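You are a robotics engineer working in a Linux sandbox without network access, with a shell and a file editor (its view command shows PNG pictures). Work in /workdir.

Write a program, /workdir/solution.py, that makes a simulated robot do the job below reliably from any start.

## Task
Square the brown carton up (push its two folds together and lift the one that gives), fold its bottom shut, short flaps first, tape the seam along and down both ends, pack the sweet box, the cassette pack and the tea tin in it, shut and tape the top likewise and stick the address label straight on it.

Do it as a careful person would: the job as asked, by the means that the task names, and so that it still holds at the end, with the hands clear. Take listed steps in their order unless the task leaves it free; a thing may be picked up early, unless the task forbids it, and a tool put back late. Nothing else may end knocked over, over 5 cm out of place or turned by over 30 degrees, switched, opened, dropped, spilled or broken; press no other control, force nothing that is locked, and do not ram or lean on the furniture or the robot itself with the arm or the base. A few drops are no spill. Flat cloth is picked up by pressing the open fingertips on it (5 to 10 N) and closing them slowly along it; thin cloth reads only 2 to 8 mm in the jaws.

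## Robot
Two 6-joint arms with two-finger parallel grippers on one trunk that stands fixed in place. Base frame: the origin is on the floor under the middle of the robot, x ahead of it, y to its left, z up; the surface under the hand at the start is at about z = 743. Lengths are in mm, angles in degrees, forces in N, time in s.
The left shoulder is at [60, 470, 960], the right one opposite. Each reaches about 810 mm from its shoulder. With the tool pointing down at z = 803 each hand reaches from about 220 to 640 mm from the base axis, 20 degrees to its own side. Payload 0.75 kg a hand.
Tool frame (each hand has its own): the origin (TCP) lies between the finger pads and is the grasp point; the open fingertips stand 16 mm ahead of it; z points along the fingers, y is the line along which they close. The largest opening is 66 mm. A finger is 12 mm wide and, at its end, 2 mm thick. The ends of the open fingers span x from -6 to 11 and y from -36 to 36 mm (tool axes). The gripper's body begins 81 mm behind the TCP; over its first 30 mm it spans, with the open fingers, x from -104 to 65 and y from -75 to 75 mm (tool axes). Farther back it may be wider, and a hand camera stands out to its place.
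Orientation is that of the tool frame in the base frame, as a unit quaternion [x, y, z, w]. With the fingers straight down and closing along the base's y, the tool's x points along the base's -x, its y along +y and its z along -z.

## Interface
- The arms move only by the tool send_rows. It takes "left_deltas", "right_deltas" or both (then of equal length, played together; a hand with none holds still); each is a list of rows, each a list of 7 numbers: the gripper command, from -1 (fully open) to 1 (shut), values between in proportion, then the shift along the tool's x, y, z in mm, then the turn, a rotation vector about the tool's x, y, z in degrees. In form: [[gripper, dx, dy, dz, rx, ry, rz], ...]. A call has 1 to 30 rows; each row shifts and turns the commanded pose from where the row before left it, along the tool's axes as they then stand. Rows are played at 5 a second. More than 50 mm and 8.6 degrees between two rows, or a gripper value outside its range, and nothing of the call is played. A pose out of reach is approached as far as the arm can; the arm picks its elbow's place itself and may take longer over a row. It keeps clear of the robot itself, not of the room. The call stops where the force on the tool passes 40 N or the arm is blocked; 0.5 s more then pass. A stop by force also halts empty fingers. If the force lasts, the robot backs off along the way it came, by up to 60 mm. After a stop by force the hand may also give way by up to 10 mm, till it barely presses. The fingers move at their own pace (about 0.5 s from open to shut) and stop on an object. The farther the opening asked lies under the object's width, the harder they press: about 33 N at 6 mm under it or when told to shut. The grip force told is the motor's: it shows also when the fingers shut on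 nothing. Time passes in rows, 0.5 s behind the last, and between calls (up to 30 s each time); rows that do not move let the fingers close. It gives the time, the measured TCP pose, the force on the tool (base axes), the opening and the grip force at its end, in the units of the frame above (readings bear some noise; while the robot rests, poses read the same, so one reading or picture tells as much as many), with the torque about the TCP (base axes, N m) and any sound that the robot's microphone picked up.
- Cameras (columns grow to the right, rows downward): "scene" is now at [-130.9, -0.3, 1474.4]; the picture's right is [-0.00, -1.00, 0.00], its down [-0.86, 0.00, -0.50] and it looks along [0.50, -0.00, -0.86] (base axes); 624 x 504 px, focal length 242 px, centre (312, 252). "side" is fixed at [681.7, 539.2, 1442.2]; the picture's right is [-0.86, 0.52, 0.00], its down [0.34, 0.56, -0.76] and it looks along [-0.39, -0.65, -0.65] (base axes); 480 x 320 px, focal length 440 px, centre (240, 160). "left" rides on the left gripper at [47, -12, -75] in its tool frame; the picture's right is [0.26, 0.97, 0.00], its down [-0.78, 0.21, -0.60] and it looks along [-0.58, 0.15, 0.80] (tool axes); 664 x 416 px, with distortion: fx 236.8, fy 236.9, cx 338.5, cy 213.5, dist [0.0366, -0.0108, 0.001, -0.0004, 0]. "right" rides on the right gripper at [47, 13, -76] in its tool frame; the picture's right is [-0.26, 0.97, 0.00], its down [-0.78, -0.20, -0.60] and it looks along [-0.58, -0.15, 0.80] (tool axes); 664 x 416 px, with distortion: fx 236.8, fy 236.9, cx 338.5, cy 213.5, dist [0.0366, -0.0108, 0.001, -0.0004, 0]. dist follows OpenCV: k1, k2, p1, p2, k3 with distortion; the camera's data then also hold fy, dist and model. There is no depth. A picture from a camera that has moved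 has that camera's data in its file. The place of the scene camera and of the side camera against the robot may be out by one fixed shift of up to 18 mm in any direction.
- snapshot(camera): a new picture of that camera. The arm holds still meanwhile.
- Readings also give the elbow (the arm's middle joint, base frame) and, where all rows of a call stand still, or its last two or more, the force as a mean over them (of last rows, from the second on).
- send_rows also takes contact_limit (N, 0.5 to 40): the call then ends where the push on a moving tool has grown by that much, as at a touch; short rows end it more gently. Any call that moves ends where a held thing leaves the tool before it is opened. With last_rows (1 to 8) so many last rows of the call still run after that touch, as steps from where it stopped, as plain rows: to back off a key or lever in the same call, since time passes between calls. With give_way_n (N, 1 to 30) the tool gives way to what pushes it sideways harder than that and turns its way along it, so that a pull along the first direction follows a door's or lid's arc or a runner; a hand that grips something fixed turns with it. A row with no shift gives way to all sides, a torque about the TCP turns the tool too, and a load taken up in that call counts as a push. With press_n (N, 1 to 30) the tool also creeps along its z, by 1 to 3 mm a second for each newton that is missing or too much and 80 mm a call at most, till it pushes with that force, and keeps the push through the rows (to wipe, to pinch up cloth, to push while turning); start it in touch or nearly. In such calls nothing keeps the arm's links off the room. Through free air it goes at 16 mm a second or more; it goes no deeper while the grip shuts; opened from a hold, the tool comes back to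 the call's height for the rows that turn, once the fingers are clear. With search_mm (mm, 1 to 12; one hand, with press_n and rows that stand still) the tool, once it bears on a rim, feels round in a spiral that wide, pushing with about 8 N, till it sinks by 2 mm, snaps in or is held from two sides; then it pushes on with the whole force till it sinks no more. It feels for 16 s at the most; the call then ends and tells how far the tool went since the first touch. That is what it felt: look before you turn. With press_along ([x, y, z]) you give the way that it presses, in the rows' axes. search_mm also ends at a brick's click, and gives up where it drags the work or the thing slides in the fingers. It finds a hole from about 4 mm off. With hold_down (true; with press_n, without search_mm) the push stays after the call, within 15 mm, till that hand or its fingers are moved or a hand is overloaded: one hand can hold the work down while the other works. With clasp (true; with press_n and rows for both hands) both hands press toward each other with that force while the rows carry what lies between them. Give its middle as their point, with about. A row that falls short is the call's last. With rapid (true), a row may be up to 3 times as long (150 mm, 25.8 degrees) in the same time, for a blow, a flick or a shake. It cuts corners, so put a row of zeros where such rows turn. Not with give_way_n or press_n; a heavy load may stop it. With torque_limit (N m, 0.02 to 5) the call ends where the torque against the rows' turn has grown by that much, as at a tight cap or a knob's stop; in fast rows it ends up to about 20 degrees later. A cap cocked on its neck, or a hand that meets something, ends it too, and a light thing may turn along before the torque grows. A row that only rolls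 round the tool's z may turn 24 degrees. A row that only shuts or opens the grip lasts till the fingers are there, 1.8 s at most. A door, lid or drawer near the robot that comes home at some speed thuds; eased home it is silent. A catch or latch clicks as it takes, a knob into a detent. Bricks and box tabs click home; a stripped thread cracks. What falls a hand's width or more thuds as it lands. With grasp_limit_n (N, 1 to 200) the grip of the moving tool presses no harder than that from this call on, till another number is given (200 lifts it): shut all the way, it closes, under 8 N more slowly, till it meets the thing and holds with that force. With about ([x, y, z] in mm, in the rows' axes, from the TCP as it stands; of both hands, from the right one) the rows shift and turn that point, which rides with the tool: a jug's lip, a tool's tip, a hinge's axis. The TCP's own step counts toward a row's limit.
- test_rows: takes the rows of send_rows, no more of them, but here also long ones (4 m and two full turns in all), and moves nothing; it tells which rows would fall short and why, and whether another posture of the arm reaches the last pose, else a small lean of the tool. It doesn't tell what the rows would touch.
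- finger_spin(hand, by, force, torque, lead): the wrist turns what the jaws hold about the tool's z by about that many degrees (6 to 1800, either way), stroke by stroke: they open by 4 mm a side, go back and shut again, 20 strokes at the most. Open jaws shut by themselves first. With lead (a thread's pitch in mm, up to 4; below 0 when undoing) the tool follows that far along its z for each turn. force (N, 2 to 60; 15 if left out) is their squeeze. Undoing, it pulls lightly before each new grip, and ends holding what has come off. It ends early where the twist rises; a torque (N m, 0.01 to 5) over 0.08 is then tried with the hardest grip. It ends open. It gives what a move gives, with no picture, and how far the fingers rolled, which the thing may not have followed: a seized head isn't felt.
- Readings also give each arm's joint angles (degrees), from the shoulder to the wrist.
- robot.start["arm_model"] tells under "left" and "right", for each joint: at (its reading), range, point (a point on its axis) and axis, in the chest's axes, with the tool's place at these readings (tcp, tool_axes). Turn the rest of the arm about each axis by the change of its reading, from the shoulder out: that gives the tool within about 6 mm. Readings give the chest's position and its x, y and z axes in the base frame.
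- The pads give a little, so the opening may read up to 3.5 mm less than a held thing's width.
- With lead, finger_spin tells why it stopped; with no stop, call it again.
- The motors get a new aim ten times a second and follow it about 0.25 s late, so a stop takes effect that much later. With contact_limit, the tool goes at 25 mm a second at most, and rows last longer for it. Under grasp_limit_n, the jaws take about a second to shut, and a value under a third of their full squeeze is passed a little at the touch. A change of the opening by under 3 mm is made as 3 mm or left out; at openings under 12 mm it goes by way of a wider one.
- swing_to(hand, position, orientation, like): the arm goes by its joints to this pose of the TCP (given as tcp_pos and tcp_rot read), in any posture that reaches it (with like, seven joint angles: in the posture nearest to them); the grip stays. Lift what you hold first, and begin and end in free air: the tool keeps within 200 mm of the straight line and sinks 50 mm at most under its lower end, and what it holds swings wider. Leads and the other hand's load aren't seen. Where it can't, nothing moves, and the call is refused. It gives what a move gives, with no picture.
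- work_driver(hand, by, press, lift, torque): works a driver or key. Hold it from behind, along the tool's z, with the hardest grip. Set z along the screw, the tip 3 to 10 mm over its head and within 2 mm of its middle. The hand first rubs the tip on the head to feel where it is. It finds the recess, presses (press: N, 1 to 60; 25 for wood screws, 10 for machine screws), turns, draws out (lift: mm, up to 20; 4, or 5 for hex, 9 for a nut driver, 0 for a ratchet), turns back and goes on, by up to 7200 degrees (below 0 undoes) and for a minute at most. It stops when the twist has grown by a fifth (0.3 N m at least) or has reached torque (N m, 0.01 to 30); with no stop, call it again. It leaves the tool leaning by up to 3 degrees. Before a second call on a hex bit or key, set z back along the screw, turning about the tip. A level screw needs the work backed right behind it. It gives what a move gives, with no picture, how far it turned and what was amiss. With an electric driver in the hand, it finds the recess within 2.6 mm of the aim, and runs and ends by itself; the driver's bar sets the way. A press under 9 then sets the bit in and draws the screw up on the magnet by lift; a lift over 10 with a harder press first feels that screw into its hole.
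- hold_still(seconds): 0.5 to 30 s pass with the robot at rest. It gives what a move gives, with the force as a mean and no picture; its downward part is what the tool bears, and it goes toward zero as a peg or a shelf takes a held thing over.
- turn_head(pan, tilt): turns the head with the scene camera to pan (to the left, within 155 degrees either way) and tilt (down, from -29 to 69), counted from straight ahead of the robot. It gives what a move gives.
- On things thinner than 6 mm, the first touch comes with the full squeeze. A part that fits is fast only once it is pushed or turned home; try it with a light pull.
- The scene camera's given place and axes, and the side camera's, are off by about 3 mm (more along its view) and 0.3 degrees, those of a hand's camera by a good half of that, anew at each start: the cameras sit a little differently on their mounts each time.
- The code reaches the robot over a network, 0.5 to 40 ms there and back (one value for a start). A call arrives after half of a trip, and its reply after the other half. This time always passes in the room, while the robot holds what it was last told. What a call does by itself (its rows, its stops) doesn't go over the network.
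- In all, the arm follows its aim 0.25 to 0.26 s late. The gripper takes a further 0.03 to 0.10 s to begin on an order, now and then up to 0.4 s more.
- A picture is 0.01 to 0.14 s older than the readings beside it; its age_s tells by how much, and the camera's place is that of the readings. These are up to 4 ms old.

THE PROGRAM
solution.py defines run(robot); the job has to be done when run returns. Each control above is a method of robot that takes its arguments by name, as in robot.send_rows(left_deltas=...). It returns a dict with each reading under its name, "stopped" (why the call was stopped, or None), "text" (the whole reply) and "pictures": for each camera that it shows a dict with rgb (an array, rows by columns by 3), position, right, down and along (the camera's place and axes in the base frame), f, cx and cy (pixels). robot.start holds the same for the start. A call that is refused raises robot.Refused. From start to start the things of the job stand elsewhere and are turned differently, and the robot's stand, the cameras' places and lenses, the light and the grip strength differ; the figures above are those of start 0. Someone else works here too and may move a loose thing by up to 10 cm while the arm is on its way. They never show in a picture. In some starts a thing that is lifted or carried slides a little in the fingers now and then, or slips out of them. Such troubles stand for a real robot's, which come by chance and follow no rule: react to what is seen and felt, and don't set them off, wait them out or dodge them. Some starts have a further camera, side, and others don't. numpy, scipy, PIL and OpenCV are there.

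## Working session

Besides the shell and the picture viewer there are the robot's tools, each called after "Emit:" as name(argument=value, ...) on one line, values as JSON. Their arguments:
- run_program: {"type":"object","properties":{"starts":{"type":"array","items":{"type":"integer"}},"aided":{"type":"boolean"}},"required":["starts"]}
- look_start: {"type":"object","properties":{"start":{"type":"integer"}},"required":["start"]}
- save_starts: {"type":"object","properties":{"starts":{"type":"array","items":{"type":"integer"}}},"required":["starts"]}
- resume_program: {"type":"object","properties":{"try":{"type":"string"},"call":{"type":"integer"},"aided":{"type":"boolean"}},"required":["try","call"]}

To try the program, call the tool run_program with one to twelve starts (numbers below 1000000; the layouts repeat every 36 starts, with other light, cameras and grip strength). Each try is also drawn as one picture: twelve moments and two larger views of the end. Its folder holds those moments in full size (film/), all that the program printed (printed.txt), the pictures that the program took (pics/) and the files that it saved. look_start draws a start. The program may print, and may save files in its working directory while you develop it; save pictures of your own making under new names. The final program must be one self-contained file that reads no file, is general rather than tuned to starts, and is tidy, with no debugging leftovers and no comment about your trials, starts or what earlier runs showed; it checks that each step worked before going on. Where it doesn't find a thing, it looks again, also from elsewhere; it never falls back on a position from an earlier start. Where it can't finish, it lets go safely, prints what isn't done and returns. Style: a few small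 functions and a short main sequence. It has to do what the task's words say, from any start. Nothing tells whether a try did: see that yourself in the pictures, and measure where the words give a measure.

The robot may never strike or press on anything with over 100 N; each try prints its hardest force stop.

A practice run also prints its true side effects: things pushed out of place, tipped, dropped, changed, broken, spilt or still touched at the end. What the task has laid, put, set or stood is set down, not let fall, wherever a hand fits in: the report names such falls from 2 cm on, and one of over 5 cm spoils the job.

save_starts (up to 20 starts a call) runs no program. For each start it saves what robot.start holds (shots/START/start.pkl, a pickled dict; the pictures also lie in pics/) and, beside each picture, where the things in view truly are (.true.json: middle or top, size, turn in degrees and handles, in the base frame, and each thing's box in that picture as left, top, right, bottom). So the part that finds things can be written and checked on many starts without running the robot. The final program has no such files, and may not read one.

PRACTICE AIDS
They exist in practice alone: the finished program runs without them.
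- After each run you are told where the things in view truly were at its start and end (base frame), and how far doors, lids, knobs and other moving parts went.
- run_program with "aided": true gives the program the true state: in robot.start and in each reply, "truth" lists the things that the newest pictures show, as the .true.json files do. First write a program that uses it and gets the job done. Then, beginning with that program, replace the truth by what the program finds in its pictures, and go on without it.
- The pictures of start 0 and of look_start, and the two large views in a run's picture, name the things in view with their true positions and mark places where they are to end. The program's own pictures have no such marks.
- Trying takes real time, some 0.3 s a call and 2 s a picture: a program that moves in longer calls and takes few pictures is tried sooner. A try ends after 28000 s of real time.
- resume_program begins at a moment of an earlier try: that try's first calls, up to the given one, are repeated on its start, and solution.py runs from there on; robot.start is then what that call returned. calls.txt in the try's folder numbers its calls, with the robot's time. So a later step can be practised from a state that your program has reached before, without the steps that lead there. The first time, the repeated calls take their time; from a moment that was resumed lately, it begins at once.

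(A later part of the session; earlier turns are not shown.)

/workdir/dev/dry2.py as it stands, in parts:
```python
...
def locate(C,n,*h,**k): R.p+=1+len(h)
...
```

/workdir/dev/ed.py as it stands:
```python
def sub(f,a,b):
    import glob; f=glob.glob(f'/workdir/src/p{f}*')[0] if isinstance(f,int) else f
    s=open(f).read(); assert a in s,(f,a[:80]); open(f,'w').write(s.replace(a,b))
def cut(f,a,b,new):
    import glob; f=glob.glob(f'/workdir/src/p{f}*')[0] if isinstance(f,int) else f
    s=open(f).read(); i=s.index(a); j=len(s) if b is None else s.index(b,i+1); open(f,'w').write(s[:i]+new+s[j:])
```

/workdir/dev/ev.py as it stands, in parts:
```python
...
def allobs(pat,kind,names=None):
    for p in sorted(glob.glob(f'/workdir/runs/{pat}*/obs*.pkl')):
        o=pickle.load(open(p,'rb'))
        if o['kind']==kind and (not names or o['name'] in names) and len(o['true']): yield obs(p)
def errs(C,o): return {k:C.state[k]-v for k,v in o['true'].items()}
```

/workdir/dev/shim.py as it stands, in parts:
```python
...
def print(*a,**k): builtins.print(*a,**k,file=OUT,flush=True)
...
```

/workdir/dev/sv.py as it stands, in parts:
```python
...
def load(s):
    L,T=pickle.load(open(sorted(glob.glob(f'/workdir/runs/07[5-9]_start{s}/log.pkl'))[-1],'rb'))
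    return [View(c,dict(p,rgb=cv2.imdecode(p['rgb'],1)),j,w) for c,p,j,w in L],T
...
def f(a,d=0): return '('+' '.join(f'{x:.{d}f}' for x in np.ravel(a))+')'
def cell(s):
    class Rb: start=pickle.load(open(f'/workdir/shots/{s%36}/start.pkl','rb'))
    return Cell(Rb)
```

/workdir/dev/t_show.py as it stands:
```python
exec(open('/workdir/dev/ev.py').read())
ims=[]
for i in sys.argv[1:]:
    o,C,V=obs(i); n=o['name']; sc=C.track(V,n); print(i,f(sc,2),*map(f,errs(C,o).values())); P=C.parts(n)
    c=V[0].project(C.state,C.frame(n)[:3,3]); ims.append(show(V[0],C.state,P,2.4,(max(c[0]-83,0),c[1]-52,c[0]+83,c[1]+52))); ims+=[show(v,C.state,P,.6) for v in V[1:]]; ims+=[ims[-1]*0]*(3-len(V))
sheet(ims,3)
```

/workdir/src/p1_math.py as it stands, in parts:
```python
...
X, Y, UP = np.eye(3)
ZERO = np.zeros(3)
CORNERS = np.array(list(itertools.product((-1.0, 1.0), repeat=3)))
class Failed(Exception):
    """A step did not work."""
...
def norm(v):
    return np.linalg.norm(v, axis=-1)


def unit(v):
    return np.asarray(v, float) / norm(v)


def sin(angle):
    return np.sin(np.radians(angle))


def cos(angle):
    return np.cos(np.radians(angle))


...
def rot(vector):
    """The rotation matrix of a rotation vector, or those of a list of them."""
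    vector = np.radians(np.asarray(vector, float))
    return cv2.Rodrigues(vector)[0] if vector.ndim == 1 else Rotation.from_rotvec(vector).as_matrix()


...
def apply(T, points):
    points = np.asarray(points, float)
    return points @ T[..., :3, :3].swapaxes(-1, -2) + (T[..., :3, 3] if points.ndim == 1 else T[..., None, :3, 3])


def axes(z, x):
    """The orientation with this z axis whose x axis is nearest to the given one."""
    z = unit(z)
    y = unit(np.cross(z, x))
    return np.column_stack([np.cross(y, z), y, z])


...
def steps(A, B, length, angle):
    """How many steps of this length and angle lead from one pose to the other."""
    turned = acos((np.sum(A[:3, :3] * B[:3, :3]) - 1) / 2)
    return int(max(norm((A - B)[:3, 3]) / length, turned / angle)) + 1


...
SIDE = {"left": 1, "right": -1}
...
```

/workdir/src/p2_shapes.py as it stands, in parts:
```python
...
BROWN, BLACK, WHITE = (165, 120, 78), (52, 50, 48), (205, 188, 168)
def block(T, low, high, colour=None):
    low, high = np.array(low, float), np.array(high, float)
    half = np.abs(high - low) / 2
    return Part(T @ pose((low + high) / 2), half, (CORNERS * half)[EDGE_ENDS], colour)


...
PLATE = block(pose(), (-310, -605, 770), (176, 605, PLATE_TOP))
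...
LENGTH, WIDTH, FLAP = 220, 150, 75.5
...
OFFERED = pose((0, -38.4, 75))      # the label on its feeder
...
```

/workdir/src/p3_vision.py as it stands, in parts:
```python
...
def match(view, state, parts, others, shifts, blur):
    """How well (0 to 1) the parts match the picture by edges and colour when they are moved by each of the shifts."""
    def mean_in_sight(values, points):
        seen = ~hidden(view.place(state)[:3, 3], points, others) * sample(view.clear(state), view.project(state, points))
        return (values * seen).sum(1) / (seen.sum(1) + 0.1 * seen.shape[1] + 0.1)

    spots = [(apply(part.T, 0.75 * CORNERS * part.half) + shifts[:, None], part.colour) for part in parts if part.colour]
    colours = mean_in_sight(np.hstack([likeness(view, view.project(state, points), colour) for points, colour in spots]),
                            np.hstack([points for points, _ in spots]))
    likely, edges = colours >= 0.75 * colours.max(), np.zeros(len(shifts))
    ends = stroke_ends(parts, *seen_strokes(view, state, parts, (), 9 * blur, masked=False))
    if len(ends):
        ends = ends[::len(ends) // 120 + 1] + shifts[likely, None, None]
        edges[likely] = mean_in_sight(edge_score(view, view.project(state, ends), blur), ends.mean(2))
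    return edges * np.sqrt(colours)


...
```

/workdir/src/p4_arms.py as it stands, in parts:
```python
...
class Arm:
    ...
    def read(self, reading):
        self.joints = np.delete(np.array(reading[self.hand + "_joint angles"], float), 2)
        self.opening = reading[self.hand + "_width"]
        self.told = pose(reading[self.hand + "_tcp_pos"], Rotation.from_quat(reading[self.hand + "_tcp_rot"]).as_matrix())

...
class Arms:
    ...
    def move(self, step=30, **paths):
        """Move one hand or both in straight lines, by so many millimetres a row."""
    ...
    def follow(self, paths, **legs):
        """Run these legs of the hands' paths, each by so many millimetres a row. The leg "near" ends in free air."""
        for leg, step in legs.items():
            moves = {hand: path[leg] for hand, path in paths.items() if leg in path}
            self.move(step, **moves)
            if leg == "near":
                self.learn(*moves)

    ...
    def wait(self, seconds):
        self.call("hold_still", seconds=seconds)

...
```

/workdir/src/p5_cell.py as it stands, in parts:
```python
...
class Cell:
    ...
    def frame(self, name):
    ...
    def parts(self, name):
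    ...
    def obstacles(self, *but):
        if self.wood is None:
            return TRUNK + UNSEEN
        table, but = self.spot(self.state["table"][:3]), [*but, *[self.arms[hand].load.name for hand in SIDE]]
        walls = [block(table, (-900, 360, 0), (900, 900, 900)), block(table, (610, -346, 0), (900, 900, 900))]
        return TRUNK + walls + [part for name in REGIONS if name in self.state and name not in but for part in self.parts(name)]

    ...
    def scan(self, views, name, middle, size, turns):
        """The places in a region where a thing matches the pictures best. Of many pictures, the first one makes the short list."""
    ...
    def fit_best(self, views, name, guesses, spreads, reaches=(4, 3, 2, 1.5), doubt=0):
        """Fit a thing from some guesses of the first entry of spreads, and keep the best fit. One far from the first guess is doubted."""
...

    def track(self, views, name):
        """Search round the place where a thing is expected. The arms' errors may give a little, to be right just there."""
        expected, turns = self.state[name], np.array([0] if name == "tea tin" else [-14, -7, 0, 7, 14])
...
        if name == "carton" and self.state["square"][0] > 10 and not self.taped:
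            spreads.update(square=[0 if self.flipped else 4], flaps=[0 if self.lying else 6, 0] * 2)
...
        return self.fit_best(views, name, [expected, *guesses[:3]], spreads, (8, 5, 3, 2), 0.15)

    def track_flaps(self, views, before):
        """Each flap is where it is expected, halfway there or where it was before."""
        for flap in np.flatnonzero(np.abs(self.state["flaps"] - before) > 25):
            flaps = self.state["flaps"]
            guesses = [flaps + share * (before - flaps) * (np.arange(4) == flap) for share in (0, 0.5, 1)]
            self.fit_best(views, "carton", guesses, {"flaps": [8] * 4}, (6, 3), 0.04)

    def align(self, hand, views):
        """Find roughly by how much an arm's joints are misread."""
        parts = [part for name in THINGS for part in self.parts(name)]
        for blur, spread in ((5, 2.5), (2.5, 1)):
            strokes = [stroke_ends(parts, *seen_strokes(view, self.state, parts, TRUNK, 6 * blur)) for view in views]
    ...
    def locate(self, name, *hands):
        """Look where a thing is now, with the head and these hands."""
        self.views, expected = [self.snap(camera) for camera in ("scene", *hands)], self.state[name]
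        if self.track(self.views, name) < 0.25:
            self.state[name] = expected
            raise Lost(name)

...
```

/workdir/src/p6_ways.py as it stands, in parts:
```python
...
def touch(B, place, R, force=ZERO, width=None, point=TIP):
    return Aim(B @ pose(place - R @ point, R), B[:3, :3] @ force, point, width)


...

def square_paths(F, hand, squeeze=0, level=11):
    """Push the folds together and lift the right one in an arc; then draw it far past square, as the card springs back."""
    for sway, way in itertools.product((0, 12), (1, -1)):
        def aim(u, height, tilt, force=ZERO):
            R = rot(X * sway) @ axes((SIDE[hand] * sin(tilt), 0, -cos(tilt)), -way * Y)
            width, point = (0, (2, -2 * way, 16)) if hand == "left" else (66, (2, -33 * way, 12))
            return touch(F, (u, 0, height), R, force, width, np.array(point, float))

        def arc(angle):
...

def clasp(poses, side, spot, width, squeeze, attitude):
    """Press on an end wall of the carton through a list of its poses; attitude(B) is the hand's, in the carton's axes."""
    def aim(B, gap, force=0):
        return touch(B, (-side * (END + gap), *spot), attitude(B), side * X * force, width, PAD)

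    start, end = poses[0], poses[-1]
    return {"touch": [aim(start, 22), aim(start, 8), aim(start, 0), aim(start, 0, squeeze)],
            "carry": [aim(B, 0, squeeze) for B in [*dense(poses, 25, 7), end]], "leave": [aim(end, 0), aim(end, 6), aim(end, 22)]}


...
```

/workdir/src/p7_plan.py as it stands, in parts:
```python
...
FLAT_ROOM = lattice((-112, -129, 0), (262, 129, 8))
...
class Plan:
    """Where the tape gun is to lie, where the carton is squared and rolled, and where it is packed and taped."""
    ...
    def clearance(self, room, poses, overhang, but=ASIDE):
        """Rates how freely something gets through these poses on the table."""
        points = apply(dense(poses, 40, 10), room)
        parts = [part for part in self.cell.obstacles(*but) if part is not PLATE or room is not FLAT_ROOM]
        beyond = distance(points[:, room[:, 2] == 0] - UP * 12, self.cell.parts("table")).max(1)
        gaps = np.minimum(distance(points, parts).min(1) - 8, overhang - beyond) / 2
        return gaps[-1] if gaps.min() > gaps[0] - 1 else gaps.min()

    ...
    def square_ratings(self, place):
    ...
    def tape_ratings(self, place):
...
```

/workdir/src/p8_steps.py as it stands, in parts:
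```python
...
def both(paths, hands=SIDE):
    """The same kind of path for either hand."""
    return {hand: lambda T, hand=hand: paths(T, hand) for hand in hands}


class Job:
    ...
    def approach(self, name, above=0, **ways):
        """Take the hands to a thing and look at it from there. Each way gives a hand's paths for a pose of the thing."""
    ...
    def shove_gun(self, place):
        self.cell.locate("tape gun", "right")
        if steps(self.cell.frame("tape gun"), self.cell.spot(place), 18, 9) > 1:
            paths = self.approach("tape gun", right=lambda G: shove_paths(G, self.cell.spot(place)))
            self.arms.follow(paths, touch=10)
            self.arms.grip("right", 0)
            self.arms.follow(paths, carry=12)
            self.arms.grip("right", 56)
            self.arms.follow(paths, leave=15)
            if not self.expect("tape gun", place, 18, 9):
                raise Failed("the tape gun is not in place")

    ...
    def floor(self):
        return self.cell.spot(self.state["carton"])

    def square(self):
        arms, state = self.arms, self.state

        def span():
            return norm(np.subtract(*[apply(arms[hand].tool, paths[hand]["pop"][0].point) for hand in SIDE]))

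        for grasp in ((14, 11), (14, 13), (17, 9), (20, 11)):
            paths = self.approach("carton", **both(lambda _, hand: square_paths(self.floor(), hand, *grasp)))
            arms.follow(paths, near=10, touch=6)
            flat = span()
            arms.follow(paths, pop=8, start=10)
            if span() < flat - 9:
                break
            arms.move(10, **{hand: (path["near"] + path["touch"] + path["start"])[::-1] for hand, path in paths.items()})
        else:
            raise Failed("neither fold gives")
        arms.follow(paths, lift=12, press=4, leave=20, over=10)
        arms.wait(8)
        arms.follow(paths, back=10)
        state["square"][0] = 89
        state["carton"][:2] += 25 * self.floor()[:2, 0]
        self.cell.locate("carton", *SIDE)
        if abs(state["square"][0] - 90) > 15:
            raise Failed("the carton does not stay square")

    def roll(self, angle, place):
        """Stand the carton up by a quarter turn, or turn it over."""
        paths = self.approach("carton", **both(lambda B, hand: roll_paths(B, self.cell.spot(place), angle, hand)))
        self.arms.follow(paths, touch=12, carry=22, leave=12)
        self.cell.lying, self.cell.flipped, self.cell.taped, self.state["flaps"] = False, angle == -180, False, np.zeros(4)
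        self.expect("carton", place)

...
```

View /workdir/v/a.png

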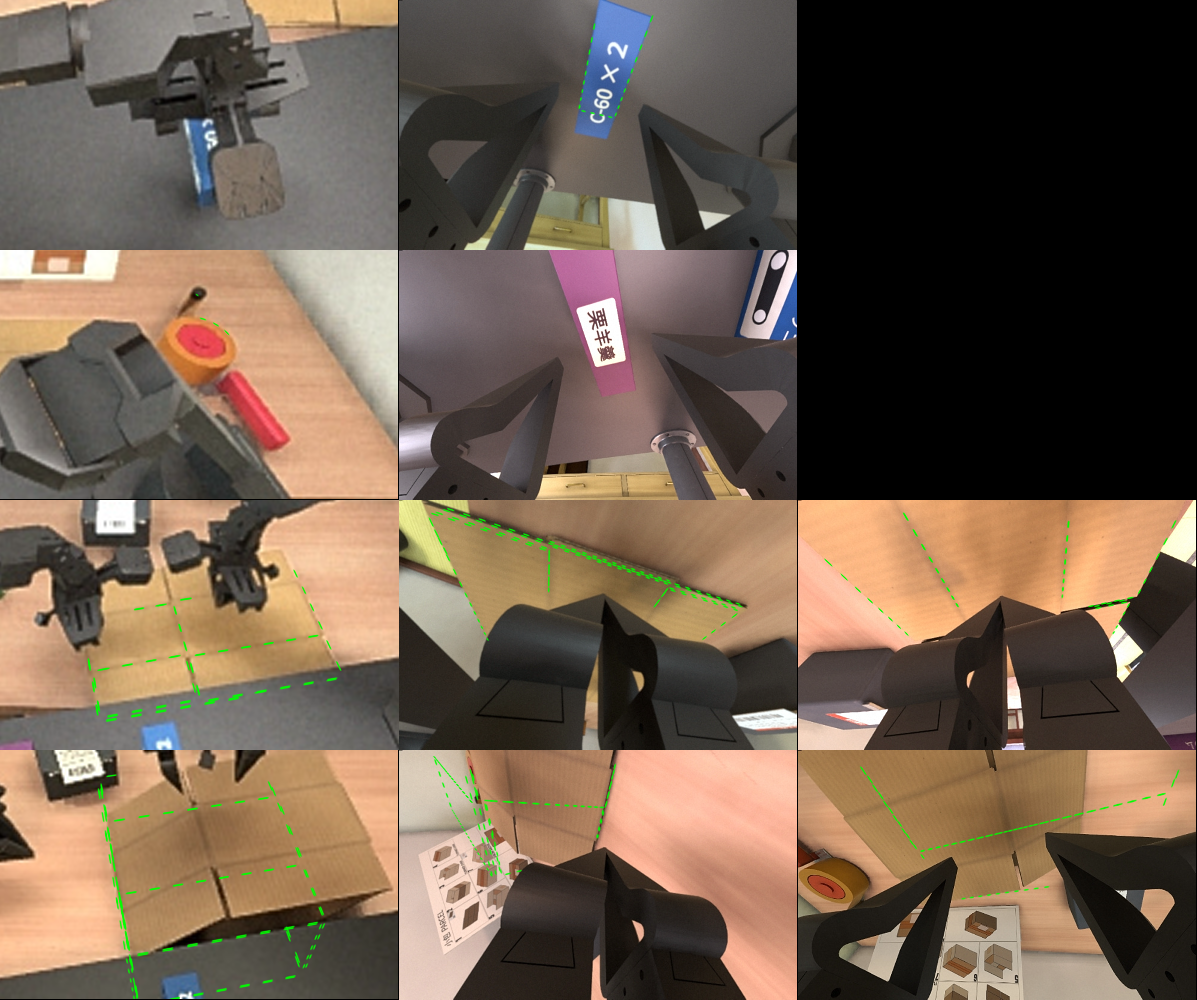

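```bash
cd /workdir && python3 - <<'E'
import sys; sys.path.insert(0,'dev')
from ed import *
sub(3,"    spots = [(apply(part.T, 0.75 * CORNERS * part.half) + shifts[:, None], part.colour) for part in parts if part.colour]",
"    inside = 0.75 * CORNERS if len(parts) > 1 else np.vstack([CORNERS * (share, 0.75, 0.75) for share in (0.2, 0.5, 0.75, 0.9)])\n    spots = [(apply(part.T, inside * part.half) + shifts[:, None], part.colour) for part in parts if part.colour]")
sub(8,'''        self.cell.locate("tape gun", "right")
        if steps(self.cell.frame("tape gun")''','''        if steps(self.cell.frame("tape gun")''')
# squaring from a partly open state
cut(6,"def square_paths(","def clasp(",'''def square_paths(F, hand, squeeze=0, level=11, opened=0):
    """Push the folds together and lift the right one in an arc; then draw it far past square, as the card springs back."""
    for sway, way in itertools.product((0, 12), (1, -1)):
        def aim(u, height, tilt, force=ZERO):
            R = rot(X * sway) @ axes((SIDE[hand] * sin(tilt), 0, -cos(tilt)), -way * Y)
            width, point = (0, (2, -2 * way, 16)) if hand == "left" else (66, (2, -33 * way, 12))
            return touch(F, (u, 0, height), R, force, width, np.array(point, float))

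        def by_fold(gap, above, push=0):
            return aim(LENGTH / 2 + WIDTH * cos(opened) + gap, max(level + above, WIDTH * sin(opened) + above / 2), 17, -X * push)

        def arc(angle):
            angle = max(angle, opened + 3)
            fold = np.array([LENGTH + WIDTH * cos(angle), 0, WIDTH * sin(angle)])
            force = np.interp(angle, (8, 25, 50), (squeeze + 4, 13, 6)) * unit(fold)
            if hand == "left":
                return aim(-107, 1, np.interp(angle, (10, 95), (23, 49)), force * X - 2 * UP)
            return aim(fold[0] - 108, fold[2], 18.5 - angle / 10, -force)

        def over(angle, push, above=0):
            return aim(112 + WIDTH * cos(angle), 14 + WIDTH * sin(angle) + above, -5, -(UP + X / 4) * push)

        if hand == "left":
            path = {"near": [aim(-123, 60, 23), aim(-123, 14, 23)], "touch": [*[aim(-123, 1, 23, -2 * UP)] * 2, aim(-111, 1, 23, -2 * UP), *[aim(-109, 1, 23, X * squeeze - 2 * UP)] * 3],
                    "pop": [aim(-108, 1, tilt, X * squeeze - 2 * UP) for tilt in (23, 23, 20, 18, 20, 23, 26, 29, 26, 23)]}
            rest = {"leave": [aim(-112, 3, 46), aim(-150, 45, 46), aim(-215, 105, 46)]}
        else:
            path = {"near": [by_fold(18, 50), by_fold(14, 6)], "touch": [*[by_fold(gap, 0) for gap in (11, 9, 1)], *[by_fold(0, 0, squeeze)] * 3],
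                    "pop": [by_fold(0, 14, squeeze)] * 10}
            rest = {"press": [aim(122, 146, 10, -9 * UP - 4 * X), aim(122, 160, -2, -9 * UP - 2 * X)],
                    "over": [*[over(a, 9) for a in (90, 100, 110, 120)], over(120, 5, -29)], "back": [over(120, 0, -18), over(118, 0, 62)]}
        yield {**path, "start": [arc(15), arc(25), arc(36)], "lift": [arc(50), arc(65), arc(85)], **rest}


''')
cut(8,"    def square(self):","    def roll(",'''    def square(self):
        arms, state = self.arms, self.state

        def span():
            return norm(np.subtract(*[apply(arms[hand].tool, paths[hand]["pop"][0].point) for hand in SIDE]))

        for grasp in ((14, 11), (14, 13), (17, 9), (20, 11)):
            paths = self.approach("carton", **both(lambda _, hand: square_paths(self.floor(), hand, *grasp, state["square"][0])))
            arms.follow(paths, near=10, touch=6)
            flat = span()
            arms.follow(paths, pop=8, start=10)
            if span() < flat - 9 or state["square"][0] > 15:
                break
            arms.move(10, **{hand: (path["near"] + path["touch"] + path["start"])[::-1] for hand, path in paths.items()})
        else:
            raise Failed("neither fold gives")
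        state["square"][0] = 89
        arms.follow(paths, lift=12, press=4, leave=20, over=10)
        arms.wait(8)
        arms.follow(paths, back=10)
        self.cell.locate("carton", *SIDE)
        if abs(state["square"][0] - 90) > 12:
            raise Failed("the carton does not stay square")

''')
cut(5,"    def track(self","    def track_flaps",'''    def track(self, views, name):
        """Search round the place where a thing is expected. The arms' errors may give a little, to be right just there."""
        expected, turns = self.state[name], np.array([0] if name == "tea tin" else [-14, -7, 0, 7, 14])
        spreads = {name: (12, 12, 5 * turns.any(), 0), **{view.camera: [0.15] * 6 for view in views if view.camera in SIDE}}
        if name == "carton" and self.state["square"][0] > 3 and not self.taped:
            spreads.update(square=[0 if self.flipped else 4], flaps=[0 if self.lying else 6, 0] * 2)
        guesses = self.scan(views, name, expected[:2], (132, 132), expected[2] + turns)
        return self.fit_best(views, name, [expected, *guesses[:3]], spreads, (8, 5, 3, 2), 0.15)

    def track_opened(self, views):
        """Track the lying carton, which may have sprung back by any angle."""
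        before, fitted = dict(self.state), []
        for angle in (89, 75, 60, 47, 35, 23, 11):
            self.state.update(before, square=np.array([angle], float))
            fitted.append((self.track(views, "carton"), dict(self.state)))
        score, best = max(fitted, key=first)
        self.state.update(best)
        return score

''')
sub(5,'''        if self.track(self.views, name) < 0.25:
''','''        opened = name == "carton" and self.lying and self.state["square"][0] > 3
        self.sure = self.track_opened(self.views) if opened else self.track(self.views, name)
        if self.sure < 0.25:
''')
sub(7,'''        parts = [part for part in self.cell.obstacles(*but) if part is not PLATE or room is not FLAT_ROOM]
''','''        parts = [part for part in self.cell.obstacles(*but) if part is not PLATE or room is not FLAT_ROOM]
        parts.append(block(self.cell.frame("feeder") @ OFFERED, (-30, -45, -50), (30, 45, 50)))
''')
E
OMP_NUM_THREADS=1 timeout 100 python3 dev/t_show.py 093_15/4
cat > /tmp/t6.py <<'E'
exec(open('/workdir/dev/ev.py').read())
import collections
S=collections.defaultdict(list)
for o,C,V in allobs('09[023]','locate'):
    n=o['name']
    if n=='carton' and C.lying and C.state['square'][0]>3 and o['id'] not in('093_0/21','093_0/22'):
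        k=C.track_opened(V); E=errs(C,o); print(o['id'],f(k,2),f(E['square']),f(E['carton'][:3]),end=' ')
    C.state.update(o['after']['state']); E=errs(C,o); good=norm(E[n][:2])<12 and abs(E.get('square',[0])[0])<15
    S[n[:5]+('L' if n=='carton' and C.lying else ''),good].append(C.score(V,n)[0])
print()
for k,v in sorted(S.items()): print(k[0],k[1],len(v),f(np.percentile(v,[0,5,50,100]),2))
E
cat > /tmp/t7.py <<'E'
exec(open('/workdir/dev/sv.py').read())
for s in map(int,sys.argv[1:]):
    C=cell(s); S=pickle.load(open(f'/workdir/dev/st/L{s}.pkl','rb')); C.state.update(S); C.wood=BROWN; P=Plan(C); C.state['tape gun'][:3]=P.gun
    print(s,f(S['feeder'][:3]),'T',f(P.tape),f(list(P.tape_ratings(P.tape))),'S',f(P.square),f(list(P.square_ratings(P.square))),flush=True)
E
export OMP_NUM_THREADS=1; timeout 500 python3 /tmp/t6.py > /tmp/a.txt & timeout 500 python3 /tmp/t7.py 15 3 9 21 31 22; wait; cat /tmp/a.txt
```

```text
093_15/4 (0.49) (1 -1 -0 0)
15 (572 -109 -101) T (360 -210 -40) (18 -6 11 7 9 5 -1 1 -2 11 12 11 11 12 12 12) S (330 -130 -90) (0 4 12 11 11 6 9 12 8 11 12 12 12)
3 (562 -26 -77) T (360 -185 -30) (11 0 7 2 5 -1 10 -2 -2 11 12 11 7 12 12 12) S (330 -180 -90) (-2 3 12 11 11 6 5 12 6 11 12 12 12)
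9 (523 -17 -96) T (360 -210 -30) (12 0 6 -0 6 -0 -1 0 2 11 12 11 12 12 12 12) S (305 -155 -90) (-4 9 12 11 11 6 9 12 7 9 12 12 12)
21 (517 35 -83) T (410 -160 -30) (-3 -3 11 11 8 9 11 3 2 11 12 11 5 12 12 12) S (355 -80 -82) (-9 -4 12 11 11 4 10 12 9 11 12 12 12)
31 (603 -67 -97) T (385 -185 -40) (18 -2 11 11 11 10 6 5 8 11 12 11 11 12 12 12) S (355 -130 -90) (2 2 12 11 11 6 4 12 9 11 12 12 12)
22 (636 18 -98) T (410 -110 -40) (18 2 11 11 10 10 11 9 10 11 12 11 11 12 12 12) S (380 -130 -90) (8 21 12 11 11 6 9 12 8 11 12 12 12)
```

```bash
cd /workdir; wc -l src/*.py
```

```text
  185 src/p1_math.py
  117 src/p2_shapes.py
  204 src/p3_vision.py
  271 src/p4_arms.py
  247 src/p5_cell.py
  268 src/p6_ways.py
  127 src/p7_plan.py
  300 src/p8_steps.py
   39 src/p9_main.py
 1758 total
```

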